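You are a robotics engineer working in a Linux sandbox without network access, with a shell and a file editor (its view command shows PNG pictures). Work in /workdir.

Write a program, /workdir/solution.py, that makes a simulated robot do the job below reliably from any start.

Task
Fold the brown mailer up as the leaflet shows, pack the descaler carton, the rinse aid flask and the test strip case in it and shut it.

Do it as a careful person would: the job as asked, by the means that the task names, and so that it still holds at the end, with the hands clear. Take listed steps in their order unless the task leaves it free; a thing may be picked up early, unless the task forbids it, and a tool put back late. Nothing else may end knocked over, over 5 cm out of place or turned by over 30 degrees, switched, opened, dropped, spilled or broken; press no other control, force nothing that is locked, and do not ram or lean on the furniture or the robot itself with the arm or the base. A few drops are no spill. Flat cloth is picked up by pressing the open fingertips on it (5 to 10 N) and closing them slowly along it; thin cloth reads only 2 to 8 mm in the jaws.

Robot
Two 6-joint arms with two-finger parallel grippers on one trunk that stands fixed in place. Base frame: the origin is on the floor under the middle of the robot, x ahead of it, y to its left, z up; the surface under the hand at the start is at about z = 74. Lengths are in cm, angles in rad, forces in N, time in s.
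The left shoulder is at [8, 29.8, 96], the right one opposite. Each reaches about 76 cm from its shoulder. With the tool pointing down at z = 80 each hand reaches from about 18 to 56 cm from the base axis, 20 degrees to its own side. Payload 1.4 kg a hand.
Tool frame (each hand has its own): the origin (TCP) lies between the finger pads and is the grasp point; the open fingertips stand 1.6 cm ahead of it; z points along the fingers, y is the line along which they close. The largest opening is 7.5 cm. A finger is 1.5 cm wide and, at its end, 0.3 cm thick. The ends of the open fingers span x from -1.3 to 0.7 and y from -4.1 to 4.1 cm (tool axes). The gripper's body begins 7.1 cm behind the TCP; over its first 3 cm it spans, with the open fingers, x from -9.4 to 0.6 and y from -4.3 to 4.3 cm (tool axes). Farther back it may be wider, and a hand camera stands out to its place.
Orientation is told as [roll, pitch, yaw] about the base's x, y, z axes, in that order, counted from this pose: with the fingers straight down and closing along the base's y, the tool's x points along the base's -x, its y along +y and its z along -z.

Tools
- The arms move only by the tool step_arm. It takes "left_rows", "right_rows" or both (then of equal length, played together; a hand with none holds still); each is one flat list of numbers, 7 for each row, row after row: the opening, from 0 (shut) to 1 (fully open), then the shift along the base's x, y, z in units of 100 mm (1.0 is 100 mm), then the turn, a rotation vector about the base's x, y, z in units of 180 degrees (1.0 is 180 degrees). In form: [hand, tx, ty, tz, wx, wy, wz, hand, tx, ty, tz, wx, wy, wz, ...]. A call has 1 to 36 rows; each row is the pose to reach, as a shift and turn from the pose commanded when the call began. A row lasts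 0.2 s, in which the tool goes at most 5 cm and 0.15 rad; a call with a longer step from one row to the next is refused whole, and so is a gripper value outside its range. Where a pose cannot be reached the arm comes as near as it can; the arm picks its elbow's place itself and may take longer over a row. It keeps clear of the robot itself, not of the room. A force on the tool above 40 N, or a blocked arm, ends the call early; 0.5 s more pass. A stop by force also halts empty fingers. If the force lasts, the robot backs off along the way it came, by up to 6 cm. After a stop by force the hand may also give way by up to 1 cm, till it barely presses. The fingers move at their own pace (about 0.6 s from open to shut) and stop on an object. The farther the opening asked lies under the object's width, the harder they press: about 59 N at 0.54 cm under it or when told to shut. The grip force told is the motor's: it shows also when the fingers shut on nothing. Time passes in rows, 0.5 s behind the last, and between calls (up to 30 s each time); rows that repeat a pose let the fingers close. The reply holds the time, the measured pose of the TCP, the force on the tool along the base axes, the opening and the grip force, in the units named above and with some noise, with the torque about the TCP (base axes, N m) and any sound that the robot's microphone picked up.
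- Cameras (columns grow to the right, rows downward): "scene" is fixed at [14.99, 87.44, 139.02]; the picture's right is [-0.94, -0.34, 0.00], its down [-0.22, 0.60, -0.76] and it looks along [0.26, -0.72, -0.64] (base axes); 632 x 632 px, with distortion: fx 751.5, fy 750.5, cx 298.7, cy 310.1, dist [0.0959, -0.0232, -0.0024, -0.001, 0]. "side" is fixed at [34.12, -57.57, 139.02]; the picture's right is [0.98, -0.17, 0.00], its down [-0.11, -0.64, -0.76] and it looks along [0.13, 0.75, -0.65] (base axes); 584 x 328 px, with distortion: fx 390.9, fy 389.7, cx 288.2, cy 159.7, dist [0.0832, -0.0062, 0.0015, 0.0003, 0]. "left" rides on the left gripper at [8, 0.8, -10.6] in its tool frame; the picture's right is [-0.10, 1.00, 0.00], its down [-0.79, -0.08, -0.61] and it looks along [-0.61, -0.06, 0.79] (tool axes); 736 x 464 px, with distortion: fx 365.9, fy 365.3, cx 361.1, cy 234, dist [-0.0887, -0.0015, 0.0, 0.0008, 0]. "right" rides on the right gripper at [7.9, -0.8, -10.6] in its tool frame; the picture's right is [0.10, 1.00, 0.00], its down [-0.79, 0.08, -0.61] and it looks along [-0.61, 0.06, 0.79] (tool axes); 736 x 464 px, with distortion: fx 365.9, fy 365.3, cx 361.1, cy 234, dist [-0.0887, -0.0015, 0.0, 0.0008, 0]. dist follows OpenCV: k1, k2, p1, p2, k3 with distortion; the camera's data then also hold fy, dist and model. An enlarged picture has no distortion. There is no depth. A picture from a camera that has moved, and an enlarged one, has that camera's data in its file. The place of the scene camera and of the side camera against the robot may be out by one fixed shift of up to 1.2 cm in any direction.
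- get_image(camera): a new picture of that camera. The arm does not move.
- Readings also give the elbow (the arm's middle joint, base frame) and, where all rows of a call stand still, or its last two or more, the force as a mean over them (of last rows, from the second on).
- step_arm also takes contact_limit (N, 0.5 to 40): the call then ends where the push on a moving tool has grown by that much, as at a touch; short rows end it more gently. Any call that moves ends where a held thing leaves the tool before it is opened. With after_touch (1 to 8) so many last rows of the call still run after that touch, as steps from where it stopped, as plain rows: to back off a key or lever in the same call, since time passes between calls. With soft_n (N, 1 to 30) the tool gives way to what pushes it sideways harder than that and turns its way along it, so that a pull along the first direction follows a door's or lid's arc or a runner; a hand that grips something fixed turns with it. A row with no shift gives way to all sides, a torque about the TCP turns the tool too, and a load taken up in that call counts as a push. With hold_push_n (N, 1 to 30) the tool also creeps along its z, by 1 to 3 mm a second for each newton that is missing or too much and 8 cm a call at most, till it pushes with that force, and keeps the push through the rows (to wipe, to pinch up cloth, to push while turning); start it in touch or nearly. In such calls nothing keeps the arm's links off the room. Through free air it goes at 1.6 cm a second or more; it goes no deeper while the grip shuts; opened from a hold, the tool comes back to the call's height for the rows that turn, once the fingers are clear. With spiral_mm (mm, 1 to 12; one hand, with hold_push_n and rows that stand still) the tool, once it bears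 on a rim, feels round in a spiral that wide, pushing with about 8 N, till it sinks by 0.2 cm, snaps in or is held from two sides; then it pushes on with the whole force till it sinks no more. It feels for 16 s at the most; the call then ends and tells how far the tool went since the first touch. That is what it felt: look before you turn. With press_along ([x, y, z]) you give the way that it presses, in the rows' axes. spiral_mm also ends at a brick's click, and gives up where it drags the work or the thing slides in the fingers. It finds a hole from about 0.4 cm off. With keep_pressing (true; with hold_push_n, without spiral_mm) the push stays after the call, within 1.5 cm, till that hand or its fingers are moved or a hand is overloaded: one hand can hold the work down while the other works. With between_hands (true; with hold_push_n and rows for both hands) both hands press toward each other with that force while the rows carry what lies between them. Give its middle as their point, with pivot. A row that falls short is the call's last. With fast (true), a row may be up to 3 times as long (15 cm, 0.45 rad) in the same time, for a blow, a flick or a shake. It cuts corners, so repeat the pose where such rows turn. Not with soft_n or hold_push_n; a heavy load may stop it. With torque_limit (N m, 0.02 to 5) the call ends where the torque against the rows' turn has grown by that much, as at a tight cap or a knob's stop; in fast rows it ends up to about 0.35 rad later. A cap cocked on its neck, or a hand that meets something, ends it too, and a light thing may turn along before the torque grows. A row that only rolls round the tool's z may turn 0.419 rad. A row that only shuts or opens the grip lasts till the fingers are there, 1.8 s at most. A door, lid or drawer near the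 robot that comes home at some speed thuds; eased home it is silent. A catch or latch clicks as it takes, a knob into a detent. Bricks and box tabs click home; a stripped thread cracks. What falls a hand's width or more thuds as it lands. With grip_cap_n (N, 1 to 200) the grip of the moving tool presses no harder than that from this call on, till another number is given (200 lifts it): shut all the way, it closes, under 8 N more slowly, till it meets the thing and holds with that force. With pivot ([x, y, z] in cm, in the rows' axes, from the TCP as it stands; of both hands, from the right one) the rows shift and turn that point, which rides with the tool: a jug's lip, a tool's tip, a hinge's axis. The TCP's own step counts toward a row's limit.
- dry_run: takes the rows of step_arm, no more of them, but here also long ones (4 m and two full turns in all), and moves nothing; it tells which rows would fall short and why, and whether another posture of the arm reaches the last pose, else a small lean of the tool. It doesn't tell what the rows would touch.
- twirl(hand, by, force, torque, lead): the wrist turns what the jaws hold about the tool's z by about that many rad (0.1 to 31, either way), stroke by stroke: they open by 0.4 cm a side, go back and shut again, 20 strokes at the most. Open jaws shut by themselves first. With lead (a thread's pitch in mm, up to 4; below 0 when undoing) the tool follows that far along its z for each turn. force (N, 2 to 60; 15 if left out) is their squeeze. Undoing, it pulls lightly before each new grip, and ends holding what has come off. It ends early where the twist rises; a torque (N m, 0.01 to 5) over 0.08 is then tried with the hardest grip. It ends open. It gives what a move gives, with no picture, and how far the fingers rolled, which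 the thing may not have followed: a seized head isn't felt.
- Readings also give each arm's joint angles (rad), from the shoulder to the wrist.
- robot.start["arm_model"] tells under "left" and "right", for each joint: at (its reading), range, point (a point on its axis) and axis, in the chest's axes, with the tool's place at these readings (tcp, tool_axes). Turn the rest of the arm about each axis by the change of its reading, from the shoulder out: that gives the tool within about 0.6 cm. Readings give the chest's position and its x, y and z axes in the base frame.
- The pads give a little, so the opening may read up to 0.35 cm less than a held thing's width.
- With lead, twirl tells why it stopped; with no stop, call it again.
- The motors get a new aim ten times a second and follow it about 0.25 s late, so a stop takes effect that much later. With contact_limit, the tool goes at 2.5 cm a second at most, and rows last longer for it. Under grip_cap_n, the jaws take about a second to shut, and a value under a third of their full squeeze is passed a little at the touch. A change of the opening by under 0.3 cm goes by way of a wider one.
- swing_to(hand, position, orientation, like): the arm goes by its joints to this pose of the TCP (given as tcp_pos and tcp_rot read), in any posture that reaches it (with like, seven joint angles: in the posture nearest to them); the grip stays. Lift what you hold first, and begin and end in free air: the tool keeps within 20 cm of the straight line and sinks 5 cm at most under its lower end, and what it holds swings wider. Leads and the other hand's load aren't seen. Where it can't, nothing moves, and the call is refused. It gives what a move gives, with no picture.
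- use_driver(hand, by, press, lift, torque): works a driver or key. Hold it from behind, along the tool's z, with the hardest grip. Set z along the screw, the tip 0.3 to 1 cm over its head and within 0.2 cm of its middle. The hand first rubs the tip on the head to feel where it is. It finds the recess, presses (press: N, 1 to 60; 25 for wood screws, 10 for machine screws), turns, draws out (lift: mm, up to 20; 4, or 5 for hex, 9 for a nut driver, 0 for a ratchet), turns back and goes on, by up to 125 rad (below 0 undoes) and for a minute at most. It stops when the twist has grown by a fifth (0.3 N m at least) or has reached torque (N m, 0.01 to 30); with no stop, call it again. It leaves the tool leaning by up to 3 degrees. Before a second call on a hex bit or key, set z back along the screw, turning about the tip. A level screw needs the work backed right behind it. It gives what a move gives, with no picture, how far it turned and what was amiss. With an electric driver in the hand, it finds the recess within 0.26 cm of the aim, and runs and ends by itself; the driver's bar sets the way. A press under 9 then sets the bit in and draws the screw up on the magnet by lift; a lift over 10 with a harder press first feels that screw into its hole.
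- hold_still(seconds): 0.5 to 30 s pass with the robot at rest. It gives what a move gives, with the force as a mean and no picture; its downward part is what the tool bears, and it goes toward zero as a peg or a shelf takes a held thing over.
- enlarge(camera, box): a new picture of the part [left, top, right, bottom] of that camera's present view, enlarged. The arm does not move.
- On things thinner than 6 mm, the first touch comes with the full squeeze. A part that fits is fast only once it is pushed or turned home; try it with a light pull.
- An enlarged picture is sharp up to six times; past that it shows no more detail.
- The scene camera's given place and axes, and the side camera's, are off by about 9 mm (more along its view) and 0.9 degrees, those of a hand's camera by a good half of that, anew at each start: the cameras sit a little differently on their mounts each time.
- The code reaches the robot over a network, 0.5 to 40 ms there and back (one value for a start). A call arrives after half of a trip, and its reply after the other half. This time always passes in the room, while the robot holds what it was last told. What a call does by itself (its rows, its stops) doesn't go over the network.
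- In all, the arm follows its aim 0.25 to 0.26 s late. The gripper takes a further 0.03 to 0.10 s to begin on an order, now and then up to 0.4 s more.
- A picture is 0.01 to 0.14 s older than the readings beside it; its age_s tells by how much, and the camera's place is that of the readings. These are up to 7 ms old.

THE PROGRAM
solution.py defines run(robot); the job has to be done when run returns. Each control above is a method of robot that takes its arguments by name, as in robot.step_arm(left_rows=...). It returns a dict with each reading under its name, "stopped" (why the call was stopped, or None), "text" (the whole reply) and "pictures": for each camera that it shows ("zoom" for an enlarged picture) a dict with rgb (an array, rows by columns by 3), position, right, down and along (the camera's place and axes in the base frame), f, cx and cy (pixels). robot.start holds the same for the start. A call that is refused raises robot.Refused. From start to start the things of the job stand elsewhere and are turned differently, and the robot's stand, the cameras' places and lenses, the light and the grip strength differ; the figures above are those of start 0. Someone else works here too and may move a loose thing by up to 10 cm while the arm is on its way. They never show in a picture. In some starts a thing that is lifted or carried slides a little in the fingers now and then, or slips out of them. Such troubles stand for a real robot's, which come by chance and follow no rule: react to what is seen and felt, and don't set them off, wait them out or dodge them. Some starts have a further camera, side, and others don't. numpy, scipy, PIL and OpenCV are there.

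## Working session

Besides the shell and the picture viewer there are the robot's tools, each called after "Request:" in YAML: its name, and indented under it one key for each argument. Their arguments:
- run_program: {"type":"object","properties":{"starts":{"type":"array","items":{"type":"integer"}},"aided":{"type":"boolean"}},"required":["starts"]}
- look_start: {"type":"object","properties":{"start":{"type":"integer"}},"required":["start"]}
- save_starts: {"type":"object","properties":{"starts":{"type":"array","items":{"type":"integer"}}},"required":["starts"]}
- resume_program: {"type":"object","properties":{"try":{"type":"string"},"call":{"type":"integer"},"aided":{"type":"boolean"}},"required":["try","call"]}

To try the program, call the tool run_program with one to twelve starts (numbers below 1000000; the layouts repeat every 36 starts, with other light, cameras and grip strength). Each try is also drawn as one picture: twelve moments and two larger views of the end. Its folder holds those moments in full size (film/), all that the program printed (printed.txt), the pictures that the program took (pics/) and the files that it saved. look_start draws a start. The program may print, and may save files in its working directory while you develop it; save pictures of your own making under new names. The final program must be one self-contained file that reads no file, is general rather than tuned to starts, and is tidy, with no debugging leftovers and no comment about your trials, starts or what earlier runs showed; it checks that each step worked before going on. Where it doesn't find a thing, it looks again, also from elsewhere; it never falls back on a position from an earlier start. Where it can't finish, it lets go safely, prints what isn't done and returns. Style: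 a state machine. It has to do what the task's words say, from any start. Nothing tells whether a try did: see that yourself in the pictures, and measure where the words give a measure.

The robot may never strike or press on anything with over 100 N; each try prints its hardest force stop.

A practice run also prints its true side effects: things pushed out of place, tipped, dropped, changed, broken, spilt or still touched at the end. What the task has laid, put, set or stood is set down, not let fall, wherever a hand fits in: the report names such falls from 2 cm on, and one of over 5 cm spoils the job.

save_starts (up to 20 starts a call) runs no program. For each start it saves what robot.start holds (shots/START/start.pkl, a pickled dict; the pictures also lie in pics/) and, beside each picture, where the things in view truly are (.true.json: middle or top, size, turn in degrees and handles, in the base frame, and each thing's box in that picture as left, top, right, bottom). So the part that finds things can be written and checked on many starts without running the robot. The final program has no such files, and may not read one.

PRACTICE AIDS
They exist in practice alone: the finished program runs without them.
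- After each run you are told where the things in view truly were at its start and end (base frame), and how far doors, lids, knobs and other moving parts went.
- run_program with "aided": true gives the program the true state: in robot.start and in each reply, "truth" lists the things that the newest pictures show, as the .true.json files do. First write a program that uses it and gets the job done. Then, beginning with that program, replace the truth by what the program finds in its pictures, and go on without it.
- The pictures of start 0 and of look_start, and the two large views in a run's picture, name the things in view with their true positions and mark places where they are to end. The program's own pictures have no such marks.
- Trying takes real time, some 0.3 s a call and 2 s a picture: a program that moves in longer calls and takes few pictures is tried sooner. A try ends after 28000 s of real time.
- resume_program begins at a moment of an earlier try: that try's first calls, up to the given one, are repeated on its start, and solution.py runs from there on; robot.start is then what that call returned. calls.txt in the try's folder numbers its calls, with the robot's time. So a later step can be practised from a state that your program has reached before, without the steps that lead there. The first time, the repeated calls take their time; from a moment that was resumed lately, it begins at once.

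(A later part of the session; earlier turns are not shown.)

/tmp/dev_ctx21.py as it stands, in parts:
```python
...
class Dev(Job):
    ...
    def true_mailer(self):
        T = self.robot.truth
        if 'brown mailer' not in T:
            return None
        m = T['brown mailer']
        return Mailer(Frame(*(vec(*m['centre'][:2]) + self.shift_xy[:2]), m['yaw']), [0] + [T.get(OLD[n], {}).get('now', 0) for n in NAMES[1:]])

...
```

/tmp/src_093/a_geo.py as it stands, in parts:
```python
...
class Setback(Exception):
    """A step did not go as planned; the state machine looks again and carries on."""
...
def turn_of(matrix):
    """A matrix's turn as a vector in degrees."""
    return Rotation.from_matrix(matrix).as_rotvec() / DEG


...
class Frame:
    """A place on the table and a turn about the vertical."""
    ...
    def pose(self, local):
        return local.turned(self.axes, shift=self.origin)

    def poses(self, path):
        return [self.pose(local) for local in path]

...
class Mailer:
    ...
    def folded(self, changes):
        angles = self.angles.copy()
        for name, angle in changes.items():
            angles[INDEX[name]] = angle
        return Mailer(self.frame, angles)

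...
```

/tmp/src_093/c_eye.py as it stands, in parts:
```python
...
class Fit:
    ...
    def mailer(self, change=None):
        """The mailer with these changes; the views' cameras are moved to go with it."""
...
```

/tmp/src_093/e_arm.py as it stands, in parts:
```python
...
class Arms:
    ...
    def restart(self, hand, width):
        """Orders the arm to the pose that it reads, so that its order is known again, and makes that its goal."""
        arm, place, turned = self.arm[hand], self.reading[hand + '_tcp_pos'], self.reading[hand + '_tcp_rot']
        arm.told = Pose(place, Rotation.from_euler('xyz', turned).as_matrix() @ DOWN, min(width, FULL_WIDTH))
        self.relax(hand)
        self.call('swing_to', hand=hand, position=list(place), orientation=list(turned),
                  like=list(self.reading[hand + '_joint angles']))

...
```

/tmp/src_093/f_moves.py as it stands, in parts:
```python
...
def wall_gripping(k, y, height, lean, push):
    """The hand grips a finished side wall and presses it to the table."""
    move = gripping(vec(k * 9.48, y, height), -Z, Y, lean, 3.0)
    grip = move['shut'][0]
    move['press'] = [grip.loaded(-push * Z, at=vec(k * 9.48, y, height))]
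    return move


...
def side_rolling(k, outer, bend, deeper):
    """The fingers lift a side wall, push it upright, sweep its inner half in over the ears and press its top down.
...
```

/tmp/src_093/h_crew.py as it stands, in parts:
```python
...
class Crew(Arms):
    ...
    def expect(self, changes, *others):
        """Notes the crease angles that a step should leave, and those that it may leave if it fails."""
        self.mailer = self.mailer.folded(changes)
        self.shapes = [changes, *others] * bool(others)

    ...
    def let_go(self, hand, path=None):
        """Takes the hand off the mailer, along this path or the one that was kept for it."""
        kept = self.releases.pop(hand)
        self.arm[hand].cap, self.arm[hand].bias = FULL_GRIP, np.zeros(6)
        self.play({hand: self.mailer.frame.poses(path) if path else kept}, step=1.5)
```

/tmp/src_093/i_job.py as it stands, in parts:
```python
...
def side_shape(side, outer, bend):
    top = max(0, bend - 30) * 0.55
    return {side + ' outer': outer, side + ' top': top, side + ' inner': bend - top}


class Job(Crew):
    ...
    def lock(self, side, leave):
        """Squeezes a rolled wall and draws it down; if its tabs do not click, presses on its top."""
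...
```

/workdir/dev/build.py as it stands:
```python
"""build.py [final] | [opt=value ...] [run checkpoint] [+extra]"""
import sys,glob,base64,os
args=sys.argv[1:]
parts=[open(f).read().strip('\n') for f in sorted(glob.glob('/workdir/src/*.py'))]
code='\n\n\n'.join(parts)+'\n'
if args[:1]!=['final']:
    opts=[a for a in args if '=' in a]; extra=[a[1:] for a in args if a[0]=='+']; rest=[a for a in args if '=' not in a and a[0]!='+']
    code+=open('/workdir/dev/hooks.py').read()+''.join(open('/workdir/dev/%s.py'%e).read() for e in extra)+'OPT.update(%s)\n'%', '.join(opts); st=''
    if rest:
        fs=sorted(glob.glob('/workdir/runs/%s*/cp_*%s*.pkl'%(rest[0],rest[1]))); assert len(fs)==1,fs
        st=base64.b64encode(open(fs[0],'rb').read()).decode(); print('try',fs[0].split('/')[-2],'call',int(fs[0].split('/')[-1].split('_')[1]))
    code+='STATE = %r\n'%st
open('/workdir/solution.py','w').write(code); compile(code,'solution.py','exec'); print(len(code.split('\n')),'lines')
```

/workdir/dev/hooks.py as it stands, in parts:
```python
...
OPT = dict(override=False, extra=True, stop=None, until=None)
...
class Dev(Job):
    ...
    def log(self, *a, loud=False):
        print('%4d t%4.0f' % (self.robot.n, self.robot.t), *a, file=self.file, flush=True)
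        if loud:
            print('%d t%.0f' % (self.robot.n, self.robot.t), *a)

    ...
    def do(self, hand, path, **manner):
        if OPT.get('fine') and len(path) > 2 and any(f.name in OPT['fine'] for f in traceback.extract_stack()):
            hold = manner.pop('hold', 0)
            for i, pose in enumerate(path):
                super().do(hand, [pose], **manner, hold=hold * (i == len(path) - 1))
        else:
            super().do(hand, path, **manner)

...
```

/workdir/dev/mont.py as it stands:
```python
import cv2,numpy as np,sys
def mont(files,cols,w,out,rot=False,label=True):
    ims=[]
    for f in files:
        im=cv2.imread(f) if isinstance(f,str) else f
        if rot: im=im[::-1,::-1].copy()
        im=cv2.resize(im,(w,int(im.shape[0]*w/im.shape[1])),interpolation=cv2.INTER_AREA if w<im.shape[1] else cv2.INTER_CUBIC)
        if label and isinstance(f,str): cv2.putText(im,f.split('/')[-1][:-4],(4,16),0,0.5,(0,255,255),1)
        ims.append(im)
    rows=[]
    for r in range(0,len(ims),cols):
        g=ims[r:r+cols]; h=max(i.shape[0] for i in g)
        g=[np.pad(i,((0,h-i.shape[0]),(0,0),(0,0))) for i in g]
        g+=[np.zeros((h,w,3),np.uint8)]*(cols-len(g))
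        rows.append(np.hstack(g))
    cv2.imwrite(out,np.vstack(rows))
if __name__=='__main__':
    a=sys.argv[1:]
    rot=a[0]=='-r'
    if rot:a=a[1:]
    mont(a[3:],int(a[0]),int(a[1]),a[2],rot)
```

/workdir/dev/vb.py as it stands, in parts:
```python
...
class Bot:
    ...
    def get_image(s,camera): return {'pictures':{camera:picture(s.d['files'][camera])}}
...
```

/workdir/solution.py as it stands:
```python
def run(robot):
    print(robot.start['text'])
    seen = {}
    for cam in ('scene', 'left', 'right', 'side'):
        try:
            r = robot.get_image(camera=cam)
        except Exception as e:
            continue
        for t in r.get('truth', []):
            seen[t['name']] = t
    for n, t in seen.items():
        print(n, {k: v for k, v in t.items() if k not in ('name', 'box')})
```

```bash
cd /workdir && cp keep_093.py solution.py; head -c 1800 runs/094_start136/printed.txt; ls runs/094_start136/pics | grep png; sim/run dev/mont.py 2 800 view/m136b.png $(ls runs/094_start136/pics/*.png | tail -4)
```

```text
t: 699.6
left_tcp_pos: [38.27, 9.08, 79.78]
left_tcp_rot: [-0.834, -0.304, 0.279]
left_force: [-2.0, 1.3, 18.9]
left_mean force: [-1.6, 1.19, 19.73]
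left_torque: [0.11, 0.03, -0.04]
left_gripper_width: 3.19
left_gripper_force: 10.9
left_joint angles: [0.29, 0.475, 0.0, 2.41, -0.469, 1.028, 0.644]
left_elbow: [19.8, 26.03, 119.56]
right_tcp_pos: [39.73, -9.74, 79.59]
right_tcp_rot: [-0.068, -0.408, 0.056]
right_force: [-2.0, -0.5, 10.5]
right_mean force: [-1.98, -0.99, 10.51]
right_torque: [0.09, -0.21, -0.03]
right_gripper_width: 0.89
right_gripper_force: 56.1
right_joint angles: [0.599, 0.525, 0.0, 1.934, 0.361, 1.836, 0.515]
right_elbow: [18.61, -21.36, 118.71]
chest position: [-0.03, -0.01, 96.01]
chest axes: [[1.0, 0.0, 0.0005], [0.0, 1.0, 0.0], [-0.0005, 0.0, 1.0]]
stops so far: 1, the hardest at 40 N
brown mailer {'centre': [39.5, -0.5, 74.1], 'size': [19.6, 10.8, 0.3], 'yaw': -90.0, 'tilt': 0, 'foot_top_z': [74.0, 74.3]}
descaler carton {'centre': [26.6, -11.8, 74.9], 'size': [8.5, 5.0, 1.8], 'yaw': -90.0, 'tilt': 0, 'foot_top_z': [74.0, 75.8]}
brown mailer inside {'top': [39.9, -0.5, 74.3], 'size': [15.2, 8.1], 'yaw': -90.0}
rinse aid flask {'centre': [56.4, 36.2, 75.0], 'size': [9.1, 4.6, 2.0], 'yaw': -105.0, 'tilt': 0, 'foot_top_z': [74.0, 76.0]}
test strip case {'centre': [54.3, -22.2, 74.8], 'size': [7.6, 4.4, 1.6], 'yaw': 179.0, 'tilt': 0, 'foot_top_z': [74.0, 75.6]}
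brown mailer right wall top {'centre': [39.5, -9.9, 81.1], 'moves': 'turns', 'axis': [-1.0, 0.01, 0.0], 'pivot': [39.5, -10.3, 81.0], 'now': 82.1, 'shut_open': [90.0, 0.0]}
brown mailer left wall top {'centre': [39.6, 9.0, 81.0], 'moves': 'turns', 'axis': [1.0, -0.01, 0.0], 'pivot': [39.6, 9.3, 81.0], 'now': 100.2, 'shut_open': [90.0, 0.0]}
brown mailer right inner wall {'centre': [39.5, -9.6, 439_scene.png
440_left.png
441_right.png
442_side.png
```

View /workdir/view/m136b.png

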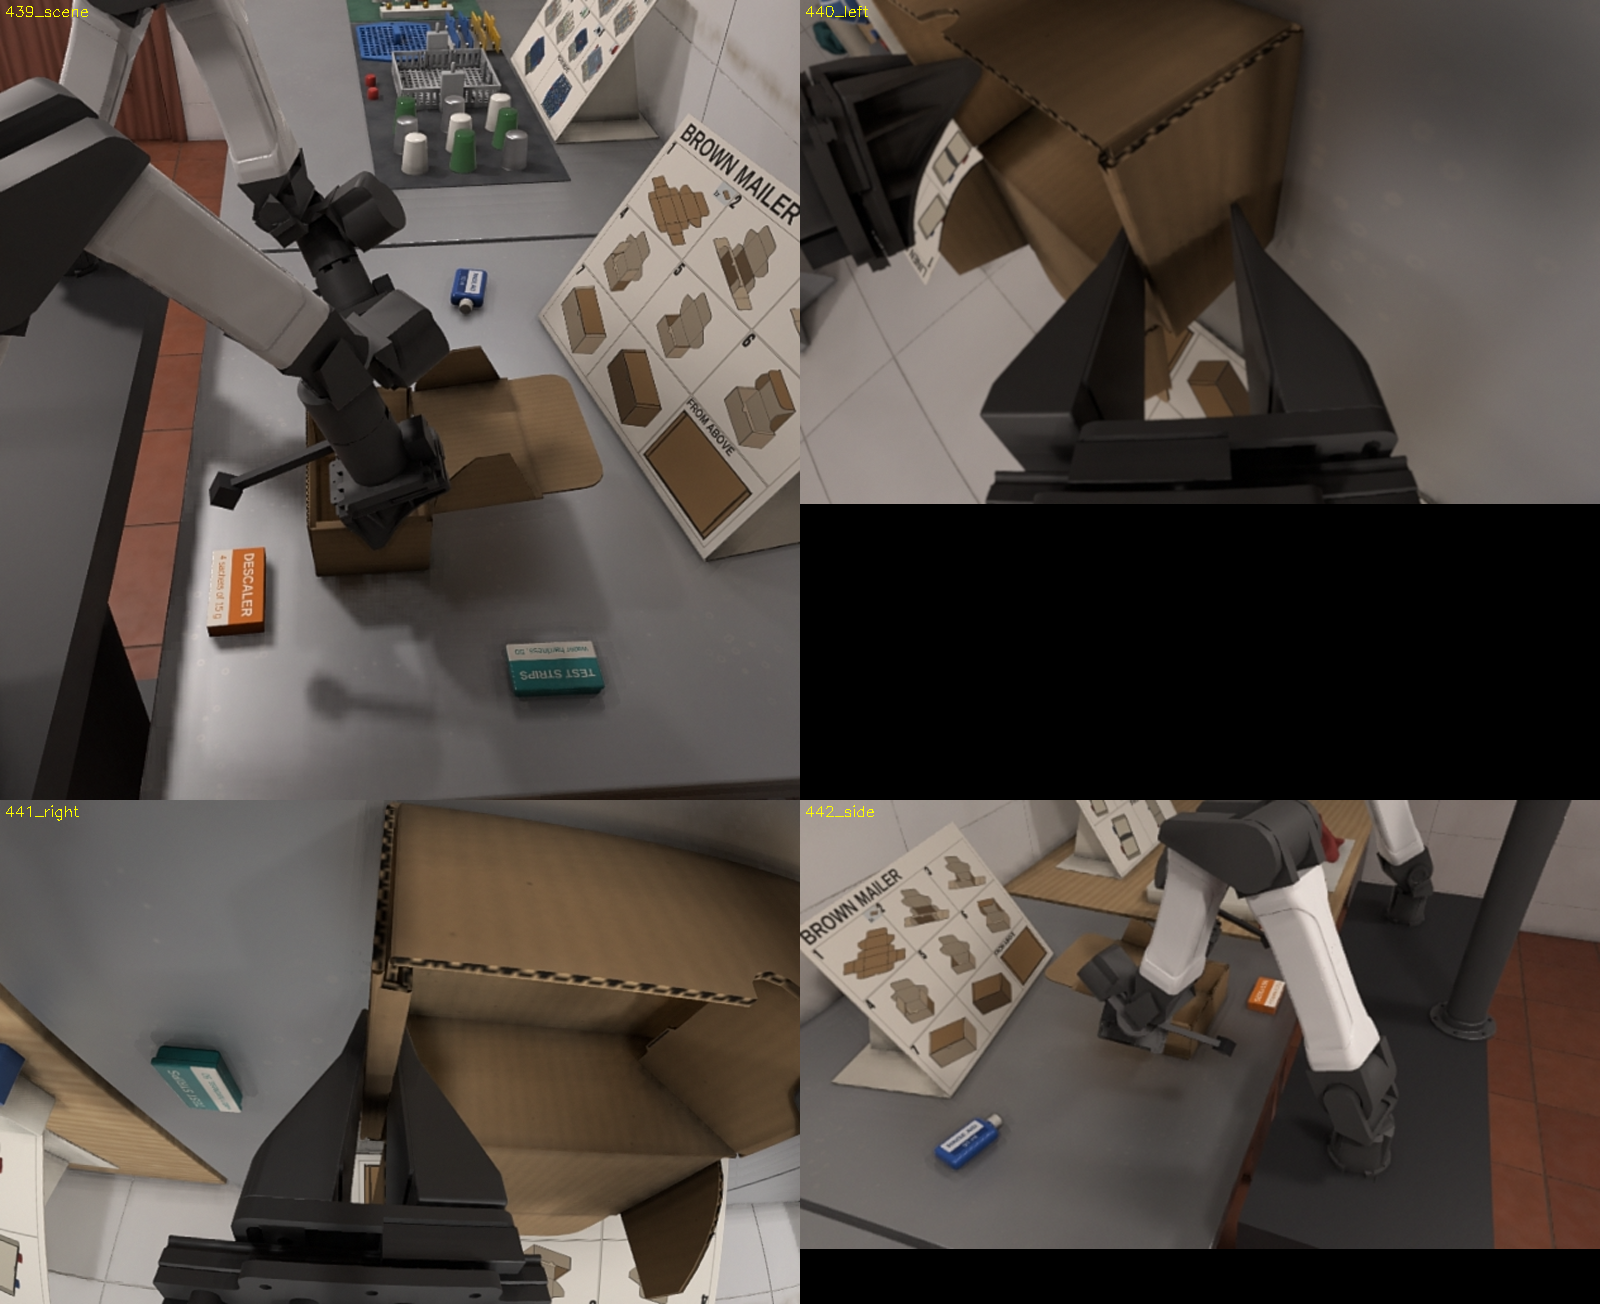

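```bash
cd /workdir && cat > solution.py <<'E'
import numpy as np
def run(robot):
    for yaw in (0, -12):
        rows = []
        for a in range(5, 75, 5):
            rows += [0.43, 0.05 * a / 53, 0.0, 0.15 * a / 53, a / 180, 0, yaw / 180 * a / 53]
        print(robot.dry_run(left_rows=rows)['text'][:900])
E
sed -n 60,200p dev/hooks.py; grep -n "SIDE_LEAN =" src/*.py; sed -n 238,262p src/f_moves.py
```

```text
class Halt(Exception):
    pass


class Dev(Job):
    def __init__(self, robot):
        super().__init__(Tap(robot))
        self.shift_xy, self.shown = np.zeros(3), {}
        self.file = open(OPT.get('log', 'log.txt'), 'w')

    def log(self, *a, loud=False):
        print('%4d t%4.0f' % (self.robot.n, self.robot.t), *a, file=self.file, flush=True)
        if loud:
            print('%d t%.0f' % (self.robot.n, self.robot.t), *a)

    def true_mailer(self):
        T = self.robot.truth
        if 'brown mailer' not in T:
            return None
        m = T['brown mailer']
        return Mailer(Frame(*(vec(*m['centre'][:2]) + self.shift_xy[:2]), m['yaw']), [0] + [T.get(OLD[n], {}).get('now', 0) for n in NAMES[1:]])

    def changes(self):
        T, out = self.robot.truth, []
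        for n in NAMES[1:]:
            if OLD[n] in self.robot.fresh and abs(T[OLD[n]]['now'] - self.shown.get(n, 0)) > 1.5:
                self.shown[n] = T[OLD[n]]['now']; out.append('%s%.0f' % (SHORT[n], self.shown[n]))
        for n in ('brown mailer', *ITEMS):
            if n in self.robot.fresh:
                now = vec(*T[n]['centre'], T[n]['yaw'] / 7, T[n].get('tilt', 0) / 7)
                if norm(now - self.shown.get(n, 0)) > 0.25:
                    self.shown[n] = now; out.append('%s%s y%.0f t%.0f' % (n.split()[-1], T[n]['centre'], T[n]['yaw'], T[n].get('tilt', 0)))
        return ' '.join(out)

    def caller(self):
        names = [(f.name, f.lineno) for f in traceback.extract_stack()[:-2]]
        names = [x for x in names[[x[0] for x in names].index('step') + 2:] if x[0] not in ('play', 'do', 'look')] if any(x[0] == 'step' for x in names) else names[-2:]
        return '>'.join(x[0] for x in names[-2:]) + (':%d' % (names[0][1] % 1000) if names else '')

    def hand_text(self, h):
        a = self.mailer.frame.axes.T if self.mailer else np.eye(3)
        return '%s e%s F%s w%.2f' % (h[0], np.round(a @ self.error(h), 1), np.round(a @ self.reading[h + '_force']), self.width(h))

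    def call(self, control, **arguments):
        super().call(control, **arguments)
        for l in self.reading['text'].split('\n'):
            if any(w in l for w in ('stopped', 'heard', 'out of reach', 'sound')):
                self.log('   **', l.replace('; the commanded pose is now the measured one', ''))

    def play(self, paths, **manner):
        if OPT.get('calls') and self.robot.n > OPT['calls']:
            raise Halt('calls')
        try:
            super().play(paths, **manner)
        finally:
            self.log('  ', self.caller(), *[self.hand_text(h) for h in paths], '|', self.changes())

    def do(self, hand, path, **manner):
        if OPT.get('fine') and len(path) > 2 and any(f.name in OPT['fine'] for f in traceback.extract_stack()):
            hold = manner.pop('hold', 0)
            for i, pose in enumerate(path):
                super().do(hand, [pose], **manner, hold=hold * (i == len(path) - 1))
        else:
            super().do(hand, path, **manner)

    def settle(self, hand, *a):
        super().settle(hand, *a); self.log('   settle', self.hand_text(hand), '|', self.changes())

    def wait(self, seconds):
        super().wait(seconds); self.log('   wait', seconds, '|', self.changes())

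    def view(self, camera):
        view = super().view(camera); view.call, view.camera = self.robot.pics - 1, camera
        return view

    def record(self, kind, **data):
        data.update(kind=kind, calibration=self.calibration, truth=self.robot.truth, shift=self.shift_xy, n=self.robot.n, where=self.caller(),
                    reading={k: v for k, v in self.reading.items() if k not in ('pictures', 'truth')})
        open('%s_%04d.pkl' % (kind, self.robot.n), 'wb').write(freeze(data))

    def look(self, cameras, reach=1.0, doubted=()):
        guess, shapes, first = self.mailer, self.shapes, self.robot.pics
        extra = [c for c in ('scene', *HANDS) if c not in cameras] if OPT['extra'] and self.robot.truth else []
        for c in extra:
            self.robot.get_image(camera=c)
        t0 = time.process_time()
        failed = not super().look(cameras, reach, doubted)
        self.record('look', cameras=list(cameras), calls=dict(zip([*extra, *cameras], range(first, first + 9))), guess=guess, shapes=shapes, reach=reach, result=self.mailer, first=first)
        true = self.true_mailer()
        self.log('  look', self.caller(), 'FAILED' if failed else '', mailer_text(self.mailer), 'cpu %.1f' % (time.process_time() - t0))
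        if true is not None:
            off = {n: self.mailer[n] - true[n] for n in NAMES[1:]}
            d = true.frame.local(self.mailer.frame.origin)
            bad = failed or not true.frame.near(self.mailer.frame, 1.2, 4) or max(abs(v) for n, v in off.items() if not n.endswith(('top', 'inner'))) > 9 or any(
                abs(off[h + ' top'] + off[h + ' inner']) > (5 if true[h + ' inner'] < 20 else 15) for h in HANDS)
            self.log('       off (%.2f %.2f %.1f)' % (d[0], d[1], wrap(self.mailer.frame.yaw - true.frame.yaw)), shape_text(off), 'BAD' * bad, 'OVERRIDE' * (bad and OPT['override']), '|', self.changes())
            if bad and OPT['override']:
                near = true.frame.near(self.mailer.frame, 1.2, 4) and not failed
                self.mailer, self.shapes, failed = true.moved(self.mailer.frame) if near else true, [], False
        return not failed

    def note_items(self, views, names=ITEMS):
        before = dict(self.items)
        super().note_items(views, names)
        for k, f in self.items.items():
            if f is not before.get(k):
                self.log('  item', k, '%.1f %.1f %.0f' % (*f.origin[:2], f.yaw), 'true', self.robot.truth.get(k, {}).get('centre'))

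    def survey(self):
        super().survey()
        true = self.true_mailer()
        c = self.calibration
        self.log('  offsets', *[c.offsets[h] / DEG for h in HANDS], 'mounts', *[c.mounts[h] for h in HANDS])
        self.log('  mailer', mailer_text(self.mailer), 'items', {k[:4]: '%.1f %.1f %.0f' % (*f.origin[:2], f.yaw) for k, f in self.items.items()}, 'flat', self.table.flat_place.origin)
        if true is not None:
            self.shift_xy = self.shift_xy + self.mailer.frame.origin - true.frame.origin
            self.log('  shift', self.shift_xy, 'yaw %.1f' % wrap(self.mailer.frame.yaw - true.frame.yaw), 'true items', {k[:4]: (self.robot.truth[k]['centre'], self.robot.truth[k]['yaw']) for k in ITEMS if k in self.robot.truth})

    def checkpoint(self, name, state):
        data = {k: v for k, v in self.__dict__.items() if k not in ('robot', 'file', 'reading', 'views')}
        open('cp_%04d_%s.pkl' % (self.robot.n, name.replace(' ', '_')), 'wb').write(freeze(dict(data=data, state=state, n=self.robot.n, t=self.robot.t, truth=self.robot.truth)))

    def step(self, state):
        if state[0] not in ('inspect', 'recover'):
            if state[0] == OPT['stop'] or OPT['until'] and self.robot.t > OPT['until']:
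                self.checkpoint(' '.join(state), state)
                raise Halt(state)
            self.story.append('%s@%.0f' % (state[0][:5] + ''.join('.' + ''.join(w[0] for w in s.split()) for s in state[1:]), self.robot.t))
        self.checkpoint(' '.join(state), state)
        self.log('STATE', *state)
        after = super().step(state)
        if after == ('recover',):
            self.log('SETBACK'); self.story.append('!')
        return after


def run(robot):
    job, state = Dev(robot), ('survey',)
    job.story = []
    globals().update(OPT.get('g', {}))
    if STATE:
src/f_moves.py:15:SIDE_LEAN = 22

def side_locking(k, push):
    """The jaws shut on a rolled side wall and slide down it till its tabs snap into the slots."""
    def at(x, z, down=0, width=0.0):
        return fork(k, x, z, -8, 1.6, 0, down).opened(width)

    return {'shut': [at(10.6, 2.8, 4)], 'loosen': [at(10.6, 2.6, 7)], 'slide': [at(10.7, 1.7, push)],
            'open': [at(10.7, 1.7, 0, width) for width in np.linspace(0.6, 2.3, 9)]}


def side_seating(k):
    """Shut fingertips press a side wall's top home."""
    def at(z, push=0):
        return tips_at(vec(k * 9.3, -0.4, z), -Z, Y, 0, -push * Z, lean=SIDE_LEAN)

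    return {'over': [at(10)], 'down': [at(8.2)], 'press': [at(7.5, 3), at(7.3, 17)], 'leave': [at(7.3), at(12)]}


def item_grip(name, end, lean, skew=0, along=0):
    """In an item's own frame, the jaws across it; the gripper's long side points to the given end."""
    size = ITEMS[name][0]
    grip = tips_at(vec(-end * (along + lean / 25), 0, size[2] - 1.25), -Z, turn(Z, skew) @ X * end, lean=max(lean, 0))
    grip = grip.turned(turn(grip.axes[:, 1], -min(lean, 0)), grip.place + 1.3 * grip.axes[:, 2])
    wide = grip.opened(FULL_WIDTH)
    return {'over': [wide.drawn(4).raised(3.2)], 'near': [wide.raised(2.2)], 'down': [wide], 'shut': [grip]}
```

Request:
resume_program:
  try: "093_start136"
  call: 389

```text
start 136: the program ran to its end; ended at 700 s after 2 calls; force stops 0; side effects: kit box right side is still touched; kit box right inner is still touched; kit box left side is still touched; kit box left inner is still touched; picture: runs/095_start136/film.png
truly, at the start (base frame, cm): brown mailer middle [37.6, 10.0, 74.1], turned -92.0 degrees; descaler carton middle [26.6, -11.8, 74.9], turned -90.0 degrees; brown mailer inside top [38.0, 10.0, 74.3], turned -92.0 degrees; rinse aid flask middle [56.4, 36.2, 75.0], turned -105.0 degrees; test strip case middle [46.9, -11.3, 74.8], turned 122.0 degrees; brown mailer left front ear middle [29.2, 22.1, 74.1], turned to -0.0 degrees (shut 90.0, open 0.0); brown mailer left outer wall middle [38.0, 23.3, 74.1], turned to -0.0 degrees (shut 90.0, open 0.0); brown mailer left wall top middle [38.1, 27.0, 74.1], turned to 0.0 degrees (shut 90.0, open 0.0); brown mailer left inner wall middle [38.2, 30.8, 74.1], turned to 0.0 degrees (shut 90.0, open 0.0); brown mailer front wall middle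 [28.8, 10.2, 74.1], turned to 0.0 degrees (shut 90.0, open 0.0); brown mailer left back ear middle [46.6, 21.6, 74.1], turned to 0.0 degrees (shut 90.0, open 0.0); brown mailer back wall middle [46.5, 9.7, 74.1], turned to -0.0 degrees (shut 90.0, open 0.0); brown mailer right front ear middle [28.6, -1.7, 74.1], turned to -0.0 degrees (shut 90.0, open 0.0); brown mailer right wall top middle [37.1, -7.1, 74.1], turned to 0.0 degrees (shut 90.0, open 0.0); brown mailer right inner wall middle [37.0, -10.8, 74.1], turned to 0.0 degrees (shut 90.0, open 0.0); brown mailer right outer wall middle [37.2, -3.3, 74.1], turned to -0.0 degrees (shut 90.0, open 0.0)
truly, at the end (base frame, cm): brown mailer middle [39.5, -0.5, 74.1], turned -90.0 degrees; descaler carton middle [26.6, -11.8, 74.9], turned -90.0 degrees; brown mailer inside top [39.9, -0.5, 74.3], turned -90.0 degrees; rinse aid flask middle [56.4, 36.2, 75.0], turned -105.0 degrees; test strip case middle [54.3, -22.2, 74.8], turned 179.0 degrees; brown mailer right wall top middle [39.5, -9.9, 81.1], turned to 82.1 degrees (shut 90.0, open 0.0); brown mailer left wall top middle [39.6, 9.0, 81.0], turned to 100.2 degrees (shut 90.0, open 0.0); brown mailer right inner wall middle [39.5, -9.6, 77.7], turned to 98.2 degrees (shut 90.0, open 0.0); brown mailer right outer wall middle [39.5, -10.3, 77.6], turned to 90.2 degrees (shut 90.0, open 0.0); brown mailer left outer wall middle [39.6, 9.4, 77.6], turned to 90.3 degrees (shut 90.0, open 0.0); brown mailer left front ear middle [36.3, 9.1, 77.6], turned to 89.8 degrees (shut 90.0, open 0.0); brown mailer left inner wall middle [39.5, 6.3, 78.5], turned to 35.1 degrees (shut 90.0, open 0.0); brown mailer right back ear middle [42.6, -10.0, 77.5], turned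 to 89.7 degrees (shut 90.0, open 0.0); brown mailer right front ear middle [36.2, -9.9, 77.6], turned to 89.7 degrees (shut 90.0, open 0.0); brown mailer left back ear middle [42.7, 9.0, 77.5], turned to 89.8 degrees (shut 90.0, open 0.0); brown mailer back wall middle [45.0, -0.5, 77.6], turned to 88.2 degrees (shut 90.0, open 0.0)
truly, parts that move: brown mailer left front ear turns from 90 (shut) to 0 (open) degrees: -0 at the start, -0 to 89.8 on the way, 89.8 at the end; brown mailer left outer wall turns from 90 (shut) to 0 (open) degrees: -0 at the start, -0 to 90.3 on the way, 90.3 at the end; brown mailer left wall top turns from 90 (shut) to 0 (open) degrees: 0 at the start, 0 to 100.2 on the way, 100.2 at the end; brown mailer left inner wall turns from 90 (shut) to 0 (open) degrees: 0 at the start, 0 to 35.1 on the way, 35.1 at the end; brown mailer front wall turns from 90 (shut) to 0 (open) degrees: 0 at the start, 0 to 0 on the way, 0 at the end; brown mailer left back ear turns from 90 (shut) to 0 (open) degrees: 0 at the start, 0 to 89.8 on the way, 89.8 at the end; brown mailer back wall turns from 90 (shut) to 0 (open) degrees: -0 at the start, -0 to 88.2 on the way, 88.2 at the end; brown mailer right front ear turns from 90 (shut) to 0 (open) degrees: -0 at the start, -0 to 89.7 on the way, 89.7 at the end
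every row is in reach
every row is in reach
```

```bash
cd /workdir && cp keep_093.py solution.py; sed -n 196,230p dev/hooks.py; sed -n 28,95p src/i_job.py
```

```text
def run(robot):
    job, state = Dev(robot), ('survey',)
    job.story = []
    globals().update(OPT.get('g', {}))
    if STATE:
        saved = thaw(base64.b64decode(STATE))
        job.__dict__.update({k: v for k, v in saved['data'].items() if k != 'needed_room'})
        job.pinch_radius = OPT.get('radius', job.pinch_radius)
        job.flat_room = saved['data'].get('needed_room', job.flat_room)
        job.robot.n, state, job.story = saved['n'], OPT.get('state', saved['state']), []
        job.robot.truth = {**saved['truth'], **job.robot.truth}
        job.visits[state] -= 1
        if 'left_joint angles' not in job.reading:
            job.wait(0.5)
    try:
        job.work(state)
    except Halt as e:
        print('halted', e)
    except Exception:
        traceback.print_exc(file=sys.stdout); traceback.print_exc(file=job.file)
    print(*job.story, 'end t%.0f' % job.robot.t)
    job.log('END', *job.story)
    """The states.  Each is a method that returns the next state, or nothing to have the work inspected."""

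    def __init__(self, robot):
        super().__init__(robot)
        self.table = self.flat_room = None
        self.items, self.shifts, self.packed, self.locked = {}, Counter(), [], set()
        self.visits, self.upset, self.pinch_radius = Counter(), False, 4.55

    def work(self, state=('survey',)):
        while state != ('done',):
            self.visits[state] += 1
            if self.visits[state] > VISITS.get(state[0], 5):
                return self.give_up(state)
            state = self.step(state)
        print('The mailer is packed and shut.')

    def step(self, state):
        try:
            return getattr(self, state[0])(*state[1:]) or ('inspect',)
        except Setback as setback:
            print(f'{" ".join(state)}: {setback}')
            return 'recover',

    def by_turns(self, state, *values):
        """The first value at a state's first visit, the next one at the next, and so on round."""
        return values[(self.visits[state] - 1) % len(values)]

    def recover(self):
        """Gets both hands off the work."""
        self.upset = True
        if self.laden:
            self.set_down(self.laden)
        for hand in reversed(list(self.releases)):
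            self.back_off(hand)
        return ('survey',) if self.table is None else None

    def give_up(self, state):
        try:
            self.recover()
            if self.mailer:
                self.park_both()
        except Setback as setback:
            print(setback)
        print(f'Not done: the step "{" ".join(state)}" keeps failing, and the mailer is not shut.')
        for name in self.waiting():
            print(f'The {name} is not packed.')

    def inspect(self):
        """Looks at the work with both hands and names the next state."""
        self.park_both()
        doubted = self.loose_creases() if self.upset else ()
        if not self.look(HANDS, 1.5, doubted):
            for hand in HANDS:
                self.park(hand, LOOKOUTS[self.by_turns(('recover',), 2, 3, 1):])
            if not self.look(HANDS, 3, doubted):
                raise Setback('the mailer is not seen clearly')
        self.upset = False
        self.note_items(self.views, self.waiting())
        return self.next_state()

    def loose_creases(self):
        """The creases that a mishap may have bent."""
        parts = [side + part for side in HANDS if side not in self.locked
                 for part in (' outer', ' inner', ' front ear', ' back ear')]
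        wings = ['left wing', 'right wing'] * (self.mailer.lid < LID_LIES)
        return ['front', 'back'] * (not self.locked) + parts + wings

    def next_state(self):
```

```bash
cd /workdir && python3 dev/build.py until=1
```

```text
2776 lines
```

Request:
run_program:
  starts: [136]
  aided: true

```text
start 136: the program ran to its end; ended at 59 s after 36 calls; force stops 0; side effects: none; picture: runs/096_start136/film.png
truly, at the start (base frame, cm): brown mailer middle [37.6, 10.0, 74.1], turned -92.0 degrees; descaler carton middle [26.6, -11.8, 74.9], turned -90.0 degrees; brown mailer inside top [38.0, 10.0, 74.3], turned -92.0 degrees; rinse aid flask middle [56.4, 36.2, 75.0], turned -105.0 degrees; test strip case middle [46.9, -11.3, 74.8], turned 122.0 degrees; brown mailer left front ear middle [29.2, 22.1, 74.1], turned to -0.0 degrees (shut 90.0, open 0.0); brown mailer left outer wall middle [38.0, 23.3, 74.1], turned to -0.0 degrees (shut 90.0, open 0.0); brown mailer left wall top middle [38.1, 27.0, 74.1], turned to 0.0 degrees (shut 90.0, open 0.0); brown mailer left inner wall middle [38.2, 30.8, 74.1], turned to 0.0 degrees (shut 90.0, open 0.0); brown mailer front wall middle [28.8, 10.2, 74.1], turned to 0.0 degrees (shut 90.0, open 0.0); brown mailer left back ear middle [46.6, 21.6, 74.1], turned to 0.0 degrees (shut 90.0, open 0.0); brown mailer back wall middle [46.5, 9.7, 74.1], turned to -0.0 degrees (shut 90.0, open 0.0); brown mailer right front ear middle [28.6, -1.7, 74.1], turned to -0.0 degrees (shut 90.0, open 0.0); brown mailer right wall top middle [37.1, -7.1, 74.1], turned to 0.0 degrees (shut 90.0, open 0.0); brown mailer right inner wall middle [37.0, -10.8, 74.1], turned to 0.0 degrees (shut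 90.0, open 0.0); brown mailer right outer wall middle [37.2, -3.3, 74.1], turned to -0.0 degrees (shut 90.0, open 0.0)
truly, at the end (base frame, cm): brown mailer middle [37.6, 10.0, 74.1], turned -92.0 degrees; descaler carton middle [26.6, -11.8, 74.9], turned -90.0 degrees; brown mailer inside top [38.0, 10.0, 74.3], turned -92.0 degrees; rinse aid flask middle [56.4, 36.2, 75.0], turned -105.0 degrees; test strip case middle [46.9, -11.3, 74.8], turned 122.0 degrees; brown mailer left front ear middle [29.2, 22.1, 74.1], turned to -0.0 degrees (shut 90.0, open 0.0); brown mailer left outer wall middle [38.0, 23.3, 74.1], turned to -0.0 degrees (shut 90.0, open 0.0); brown mailer left wall top middle [38.1, 27.0, 74.1], turned to 0.0 degrees (shut 90.0, open 0.0); brown mailer left inner wall middle [38.2, 30.8, 74.1], turned to 0.0 degrees (shut 90.0, open 0.0); brown mailer front wall middle [28.8, 10.2, 74.1], turned to 0.0 degrees (shut 90.0, open 0.0); brown mailer left back ear middle [46.6, 21.6, 74.1], turned to 0.0 degrees (shut 90.0, open 0.0); brown mailer right inner wall middle [37.0, -10.8, 74.1], turned to 0.0 degrees (shut 90.0, open 0.0); brown mailer right wall top middle [37.1, -7.1, 74.1], turned to 0.0 degrees (shut 90.0, open 0.0); brown mailer back wall middle [46.5, 9.7, 74.1], turned to -0.0 degrees (shut 90.0, open 0.0); brown mailer right outer wall middle [37.2, -3.3, 74.1], turned to -0.0 degrees (shut 90.0, open 0.0); brown mailer right front ear middle [28.6, -1.7, 74.1], turned to -0.0 degrees (shut 90.0, open 0.0)
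truly, parts that move: brown mailer left front ear turns from 90 (shut) to 0 (open) degrees: -0 at the start, -0 to -0 on the way, -0 at the end; brown mailer left outer wall turns from 90 (shut) to 0 (open) degrees: -0 at the start, -0 to -0 on the way, -0 at the end; brown mailer left wall top turns from 90 (shut) to 0 (open) degrees: 0 at the start, 0 to 0 on the way, 0 at the end; brown mailer left inner wall turns from 90 (shut) to 0 (open) degrees: 0 at the start, 0 to 0 on the way, 0 at the end; brown mailer front wall turns from 90 (shut) to 0 (open) degrees: 0 at the start, 0 to 0 on the way, 0 at the end; brown mailer left back ear turns from 90 (shut) to 0 (open) degrees: 0 at the start, 0 to 0 on the way, 0 at the end; brown mailer back wall turns from 90 (shut) to 0 (open) degrees: -0 at the start, -0 to -0 on the way, -0 at the end; brown mailer right front ear turns from 90 (shut) to 0 (open) degrees: -0 at the start, -0 to -0 on the way, -0 at the end
halted ('shift', 'test strip case')
surve@0 end t56
```

```bash
cd /workdir && cp keep_093.py solution.py; ls runs | tail -2; ls runs/096_start136/*.pkl; grep -a "offsets\|shift" runs/096_start136/log.txt | cut -c1-300
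```

```text
095_start136
096_start136
runs/096_start136/cp_0000_survey.pkl
runs/096_start136/cp_0033_inspect.pkl
runs/096_start136/cp_0036_shift_test_strip_case.pkl
runs/096_start136/look_0036.pkl
  33 t  56   offsets [-2.24  0.24 -0.11  2.83 -1.55 -0.62] [-0.81 -0.16  0.19  0.02 -3.28  0.66] mounts [-0.29  0.18  0.33 -0.11  0.13 -0.55] [ 0.34  0.38 -0.32 -0.19  0.01 -0.05]
  33 t  56   shift [-0.48  0.7   0.  ] yaw 1.8 true items {'desc': ([26.6, -11.8, 74.9], -90.0), 'rins': ([56.4, 36.2, 75.0], -105.0), 'test': ([46.9, -11.3, 74.8], 122.0)}
```

```bash
cd /workdir && cat > dev/at389.py <<'E'
def _resume_roll(self):
    side, other, k = 'left', 'right', SIGN['left']
    for c in ('scene', 'left', 'right'):
        self.robot.get_image(camera=c)
    self.shift_xy = vec(*OPT.get('sh', (0, 0)), 0)
    self.mailer = self.true_mailer().folded({'front': 86, 'lid': -83, 'left wing': 102, 'right wing': 95})
    self.locked, self.shifts = {'right'}, Counter({n: 1 for n in ITEMS})
    self.items['test strip case'] = Frame(54.3, -22.2, 179)
    hold, move, frame = wall_gripping(-k, 0, 4, SIDE_LEAN, 12), side_rolling(k, 0, 15, 0), self.mailer.frame
    for h, want in ((other, hold['press'][0]), (side, move['press'][-1])):
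        p = self.pose(h)
        self.log('pose', h, p.place, 'wanted', frame.pose(want).place, 'turn', turn_of(frame.pose(want).axes @ p.axes.T))
    self.restart(other, 0); self.restart(side, 3)
    self.releases[other] = frame.poses(hold['leave'])
    self.releases[side] = frame.poses(move['over'])
    self.do(other, hold['press'], step=1)
    self.do(side, move['press'], step=1)
    self.expect(side_shape(side, 90, 180), *(side_shape(side, *shape) for shape in SIDE_SHAPES))
    clicks = self.clicks
    self.do(side, move['upright'])
    if OPT.get('cut'):
        raise Setback('cut short')
    self.lock(side, move['leave'])
    if self.clicks > clicks:
        self.locked.add(side)
    self.let_go(other)
Dev.resume_roll = _resume_roll
E
python3 dev/build.py stop=\'pack\' calls=150 "state=('resume_roll',)" "fine=['roll','_resume_roll']" 096_start136 0036_shift +at389
```

```text
try 096_start136 call 36
2803 lines
```

Request:
resume_program:
  try: "093_start136"
  call: 389
  aided: true

```text
start 136: the program ran to its end; ended at 732 s after 27 calls; force stops 0; side effects: none; picture: runs/097_start136/film.png
truly, at the start (base frame, cm): brown mailer middle [37.6, 10.0, 74.1], turned -92.0 degrees; descaler carton middle [26.6, -11.8, 74.9], turned -90.0 degrees; brown mailer inside top [38.0, 10.0, 74.3], turned -92.0 degrees; rinse aid flask middle [56.4, 36.2, 75.0], turned -105.0 degrees; test strip case middle [46.9, -11.3, 74.8], turned 122.0 degrees; brown mailer left front ear middle [29.2, 22.1, 74.1], turned to -0.0 degrees (shut 90.0, open 0.0); brown mailer left outer wall middle [38.0, 23.3, 74.1], turned to -0.0 degrees (shut 90.0, open 0.0); brown mailer left wall top middle [38.1, 27.0, 74.1], turned to 0.0 degrees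 (shut 90.0, open 0.0); brown mailer left inner wall middle [38.2, 30.8, 74.1], turned to 0.0 degrees (shut 90.0, open 0.0); brown mailer front wall middle [28.8, 10.2, 74.1], turned to 0.0 degrees (shut 90.0, open 0.0); brown mailer left back ear middle [46.6, 21.6, 74.1], turned to 0.0 degrees (shut 90.0, open 0.0); brown mailer back wall middle [46.5, 9.7, 74.1], turned to -0.0 degrees (shut 90.0, open 0.0); brown mailer right front ear middle [28.6, -1.7, 74.1], turned to -0.0 degrees (shut 90.0, open 0.0); brown mailer right wall top middle [37.1, -7.1, 74.1], turned to 0.0 degrees (shut 90.0, open 0.0); brown mailer right inner wall middle [37.0, -10.8, 74.1], turned to 0.0 degrees (shut 90.0, open 0.0); brown mailer right outer wall middle [37.2, -3.3, 74.1], turned to -0.0 degrees (shut 90.0, open 0.0)
truly, at the end (base frame, cm): brown mailer middle [39.9, -1.1, 74.1], turned -92.0 degrees; descaler carton middle [26.6, -11.8, 74.9], turned -90.0 degrees; brown mailer inside top [40.3, -1.1, 74.3], turned -92.0 degrees; rinse aid flask middle [56.4, 36.2, 75.0], turned -105.0 degrees; test strip case middle [54.3, -22.2, 74.8], turned 179.0 degrees; brown mailer right wall top middle [39.5, -10.6, 81.1], turned to 82.5 degrees (shut 90.0, open 0.0); brown mailer left wall top middle [40.3, 8.4, 81.1], turned to 80.4 degrees (shut 90.0, open 0.0); brown mailer right front ear middle [36.3, -10.5, 77.6], turned to 89.5 degrees (shut 90.0, open 0.0); brown mailer left front ear middle [37.1, 8.5, 77.6], turned to 89.5 degrees (shut 90.0, open 0.0); brown mailer right outer wall middle [39.5, -11.0, 77.6], turned to 89.6 degrees (shut 90.0, open 0.0); brown mailer right inner wall middle [39.5, -10.3, 77.7], turned to 96.9 degrees (shut 90.0, open 0.0); brown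 mailer left outer wall middle [40.3, 8.7, 77.6], turned to 89.6 degrees (shut 90.0, open 0.0); brown mailer left inner wall middle [40.3, 8.0, 77.8], turned to 99.0 degrees (shut 90.0, open 0.0); brown mailer right back ear middle [42.7, -10.8, 77.6], turned to 89.5 degrees (shut 90.0, open 0.0); brown mailer right lid wing middle [50.2, -10.0, 84.2], turned to 94.8 degrees (shut 90.0, open 0.0); brown mailer left back ear middle [43.4, 8.3, 77.6], turned to 89.5 degrees (shut 90.0, open 0.0)
truly, parts that move: brown mailer left front ear turns from 90 (shut) to 0 (open) degrees: -0 at the start, -0 to 90 on the way, 89.5 at the end; brown mailer left outer wall turns from 90 (shut) to 0 (open) degrees: -0 at the start, -0 to 90.4 on the way, 89.6 at the end; brown mailer left wall top turns from 90 (shut) to 0 (open) degrees: 0 at the start, 0 to 100.7 on the way, 80.4 at the end; brown mailer left inner wall turns from 90 (shut) to 0 (open) degrees: 0 at the start, 0 to 109.3 on the way, 99 at the end; brown mailer front wall turns from 90 (shut) to 0 (open) degrees: 0 at the start, 0 to 86.2 on the way, 86.2 at the end; brown mailer left back ear turns from 90 (shut) to 0 (open) degrees: 0 at the start, 0 to 90 on the way, 89.5 at the end; brown mailer back wall turns from 90 (shut) to 0 (open) degrees: -0 at the start, -0 to 88.2 on the way, 87.2 at the end; brown mailer right front ear turns from 90 (shut) to 0 (open) degrees: -0 at the start, -0 to 89.8 on the way, 89.5 at the end
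halted ('pack', 'descaler carton')
resum@700 end t732
```

```bash
cd /workdir && cp keep_093.py solution.py; cut -c1-260 runs/097_start136/log.txt | head -120
```

```text
  36 t 700 STATE resume_roll
  39 t 700 pose right [39.44 -9.38 79.55] wanted [39.46 -9.98 79.71] turn [ 0.64 -0.22 -1.29]
  39 t 700 pose left [37.96 10.28 79.39] wanted [39.06  9.8  79.67] turn [ 0.17 -0.64 -0.68]
  42 t 702    _resume_roll:789 r e[0.5 0.1 0.2] F[-4.  4. 11.] w0.89 | B88 lfe90 lbe90 lo90 lt100 li35 rfe90 rbe90 ro90 rt82 ri99 mailer[39.5, -0.5, 74.2] y-90 t0 case[54.3, -22.2, 74.8] y179 t0
  43 t 704    _resume_roll:790 l e[0.2 0.9 0.3] F[-7. -6. 24.] w3.19 | 
  44 t 707    _resume_roll:793 l e[ 0.  -0.1 -0.6] F[-2. -0.  3.] w3.23 | F86 li55 mailer[39.7, -0.7, 74.2] y-92 t0
  45 t 708    _resume_roll>lock:796 l e[-0.1 -0.3 -0.6] F[-5. -2.  8.] w0.96 | lt71 li109 mailer[39.9, -1.1, 74.2] y-92 t0
  46 t 709    _resume_roll>lock:796 l e[-0.2 -0.2 -0.6] F[-3. -0. 12.] w1.04 | 
  47 t 710    ** heard: click, click
  47 t 710    _resume_roll>lock:796 l e[-0.2 -0.2 -1.2] F[-2. -4. 23.] w1.04 | lt80 li100
  48 t 712    _resume_roll>lock:796 l e[-0.2 -0.4 -1.3] F[-1. -2. 12.] w1.02 | 
  49 t 713    _resume_roll>lock:796 l e[-0.2 -0.5 -1.5] F[-1. -1.  2.] w1.02 | 
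  50 t 715    _resume_roll>lock:796 l e[-0.2 -0.5 -1.5] F[ 1.  1. -1.] w1.25 | 
  51 t 715    _resume_roll>lock:796 l e[-0.2 -0.5 -1.5] F[ 0.  0. -0.] w1.25 | 
  52 t 716    _resume_roll>lock:796 l e[-0.2 -0.5 -1.5] F[ 0.  0. -1.] w1.44 | 
  53 t 718    _resume_roll>lock:796 l e[-0.2 -0.5 -1.5] F[ 0. -1.  0.] w1.64 | 
  54 t 719    _resume_roll>lock:796 l e[-0.2 -0.5 -1.5] F[ 1.  0. -0.] w1.79 | 
  55 t 720    _resume_roll>lock:796 l e[-0.2 -0.5 -1.5] F[ 0.  1. -0.] w2.35 | 
  56 t 721    _resume_roll>lock:796 l e[-0.2 -0.5 -1.5] F[-0. -0. -0.] w2.35 | 
  57 t 723    _resume_roll>lock:796 l e[-0.1 -0.1  0.2] F[ 0. -1. -2.] w2.84 | 
  58 t 726    _resume_roll>let_go:799 r e[ 0.3 -0.5  0. ] F[ 0. -0. -1.] w2.97 | lw101 ri97
  58 t 726 STATE inspect
  59 t 729    park_both>park:116 r e[-0.  -0.1 -0. ] F[-1.  2.  2.] w7.51 | L-81
  60 t 732    park_both>park:116 l e[-0.1 -0.1 -0.6] F[1. 1. 1.] w7.48 | rw95
  63 t 732   look inspect:118  (39.8 -0.3 -91) F86 B86 L-80 lfe90 lbe90 lw102 lo89 lt77 li98 rfe90 rbe90 rw94 ro90 rt82 ri98 cpu 0.6
  63 t 732        off (-0.77 -0.17 1.0) lt-3   | 
  63 t 732 END resum@700
```

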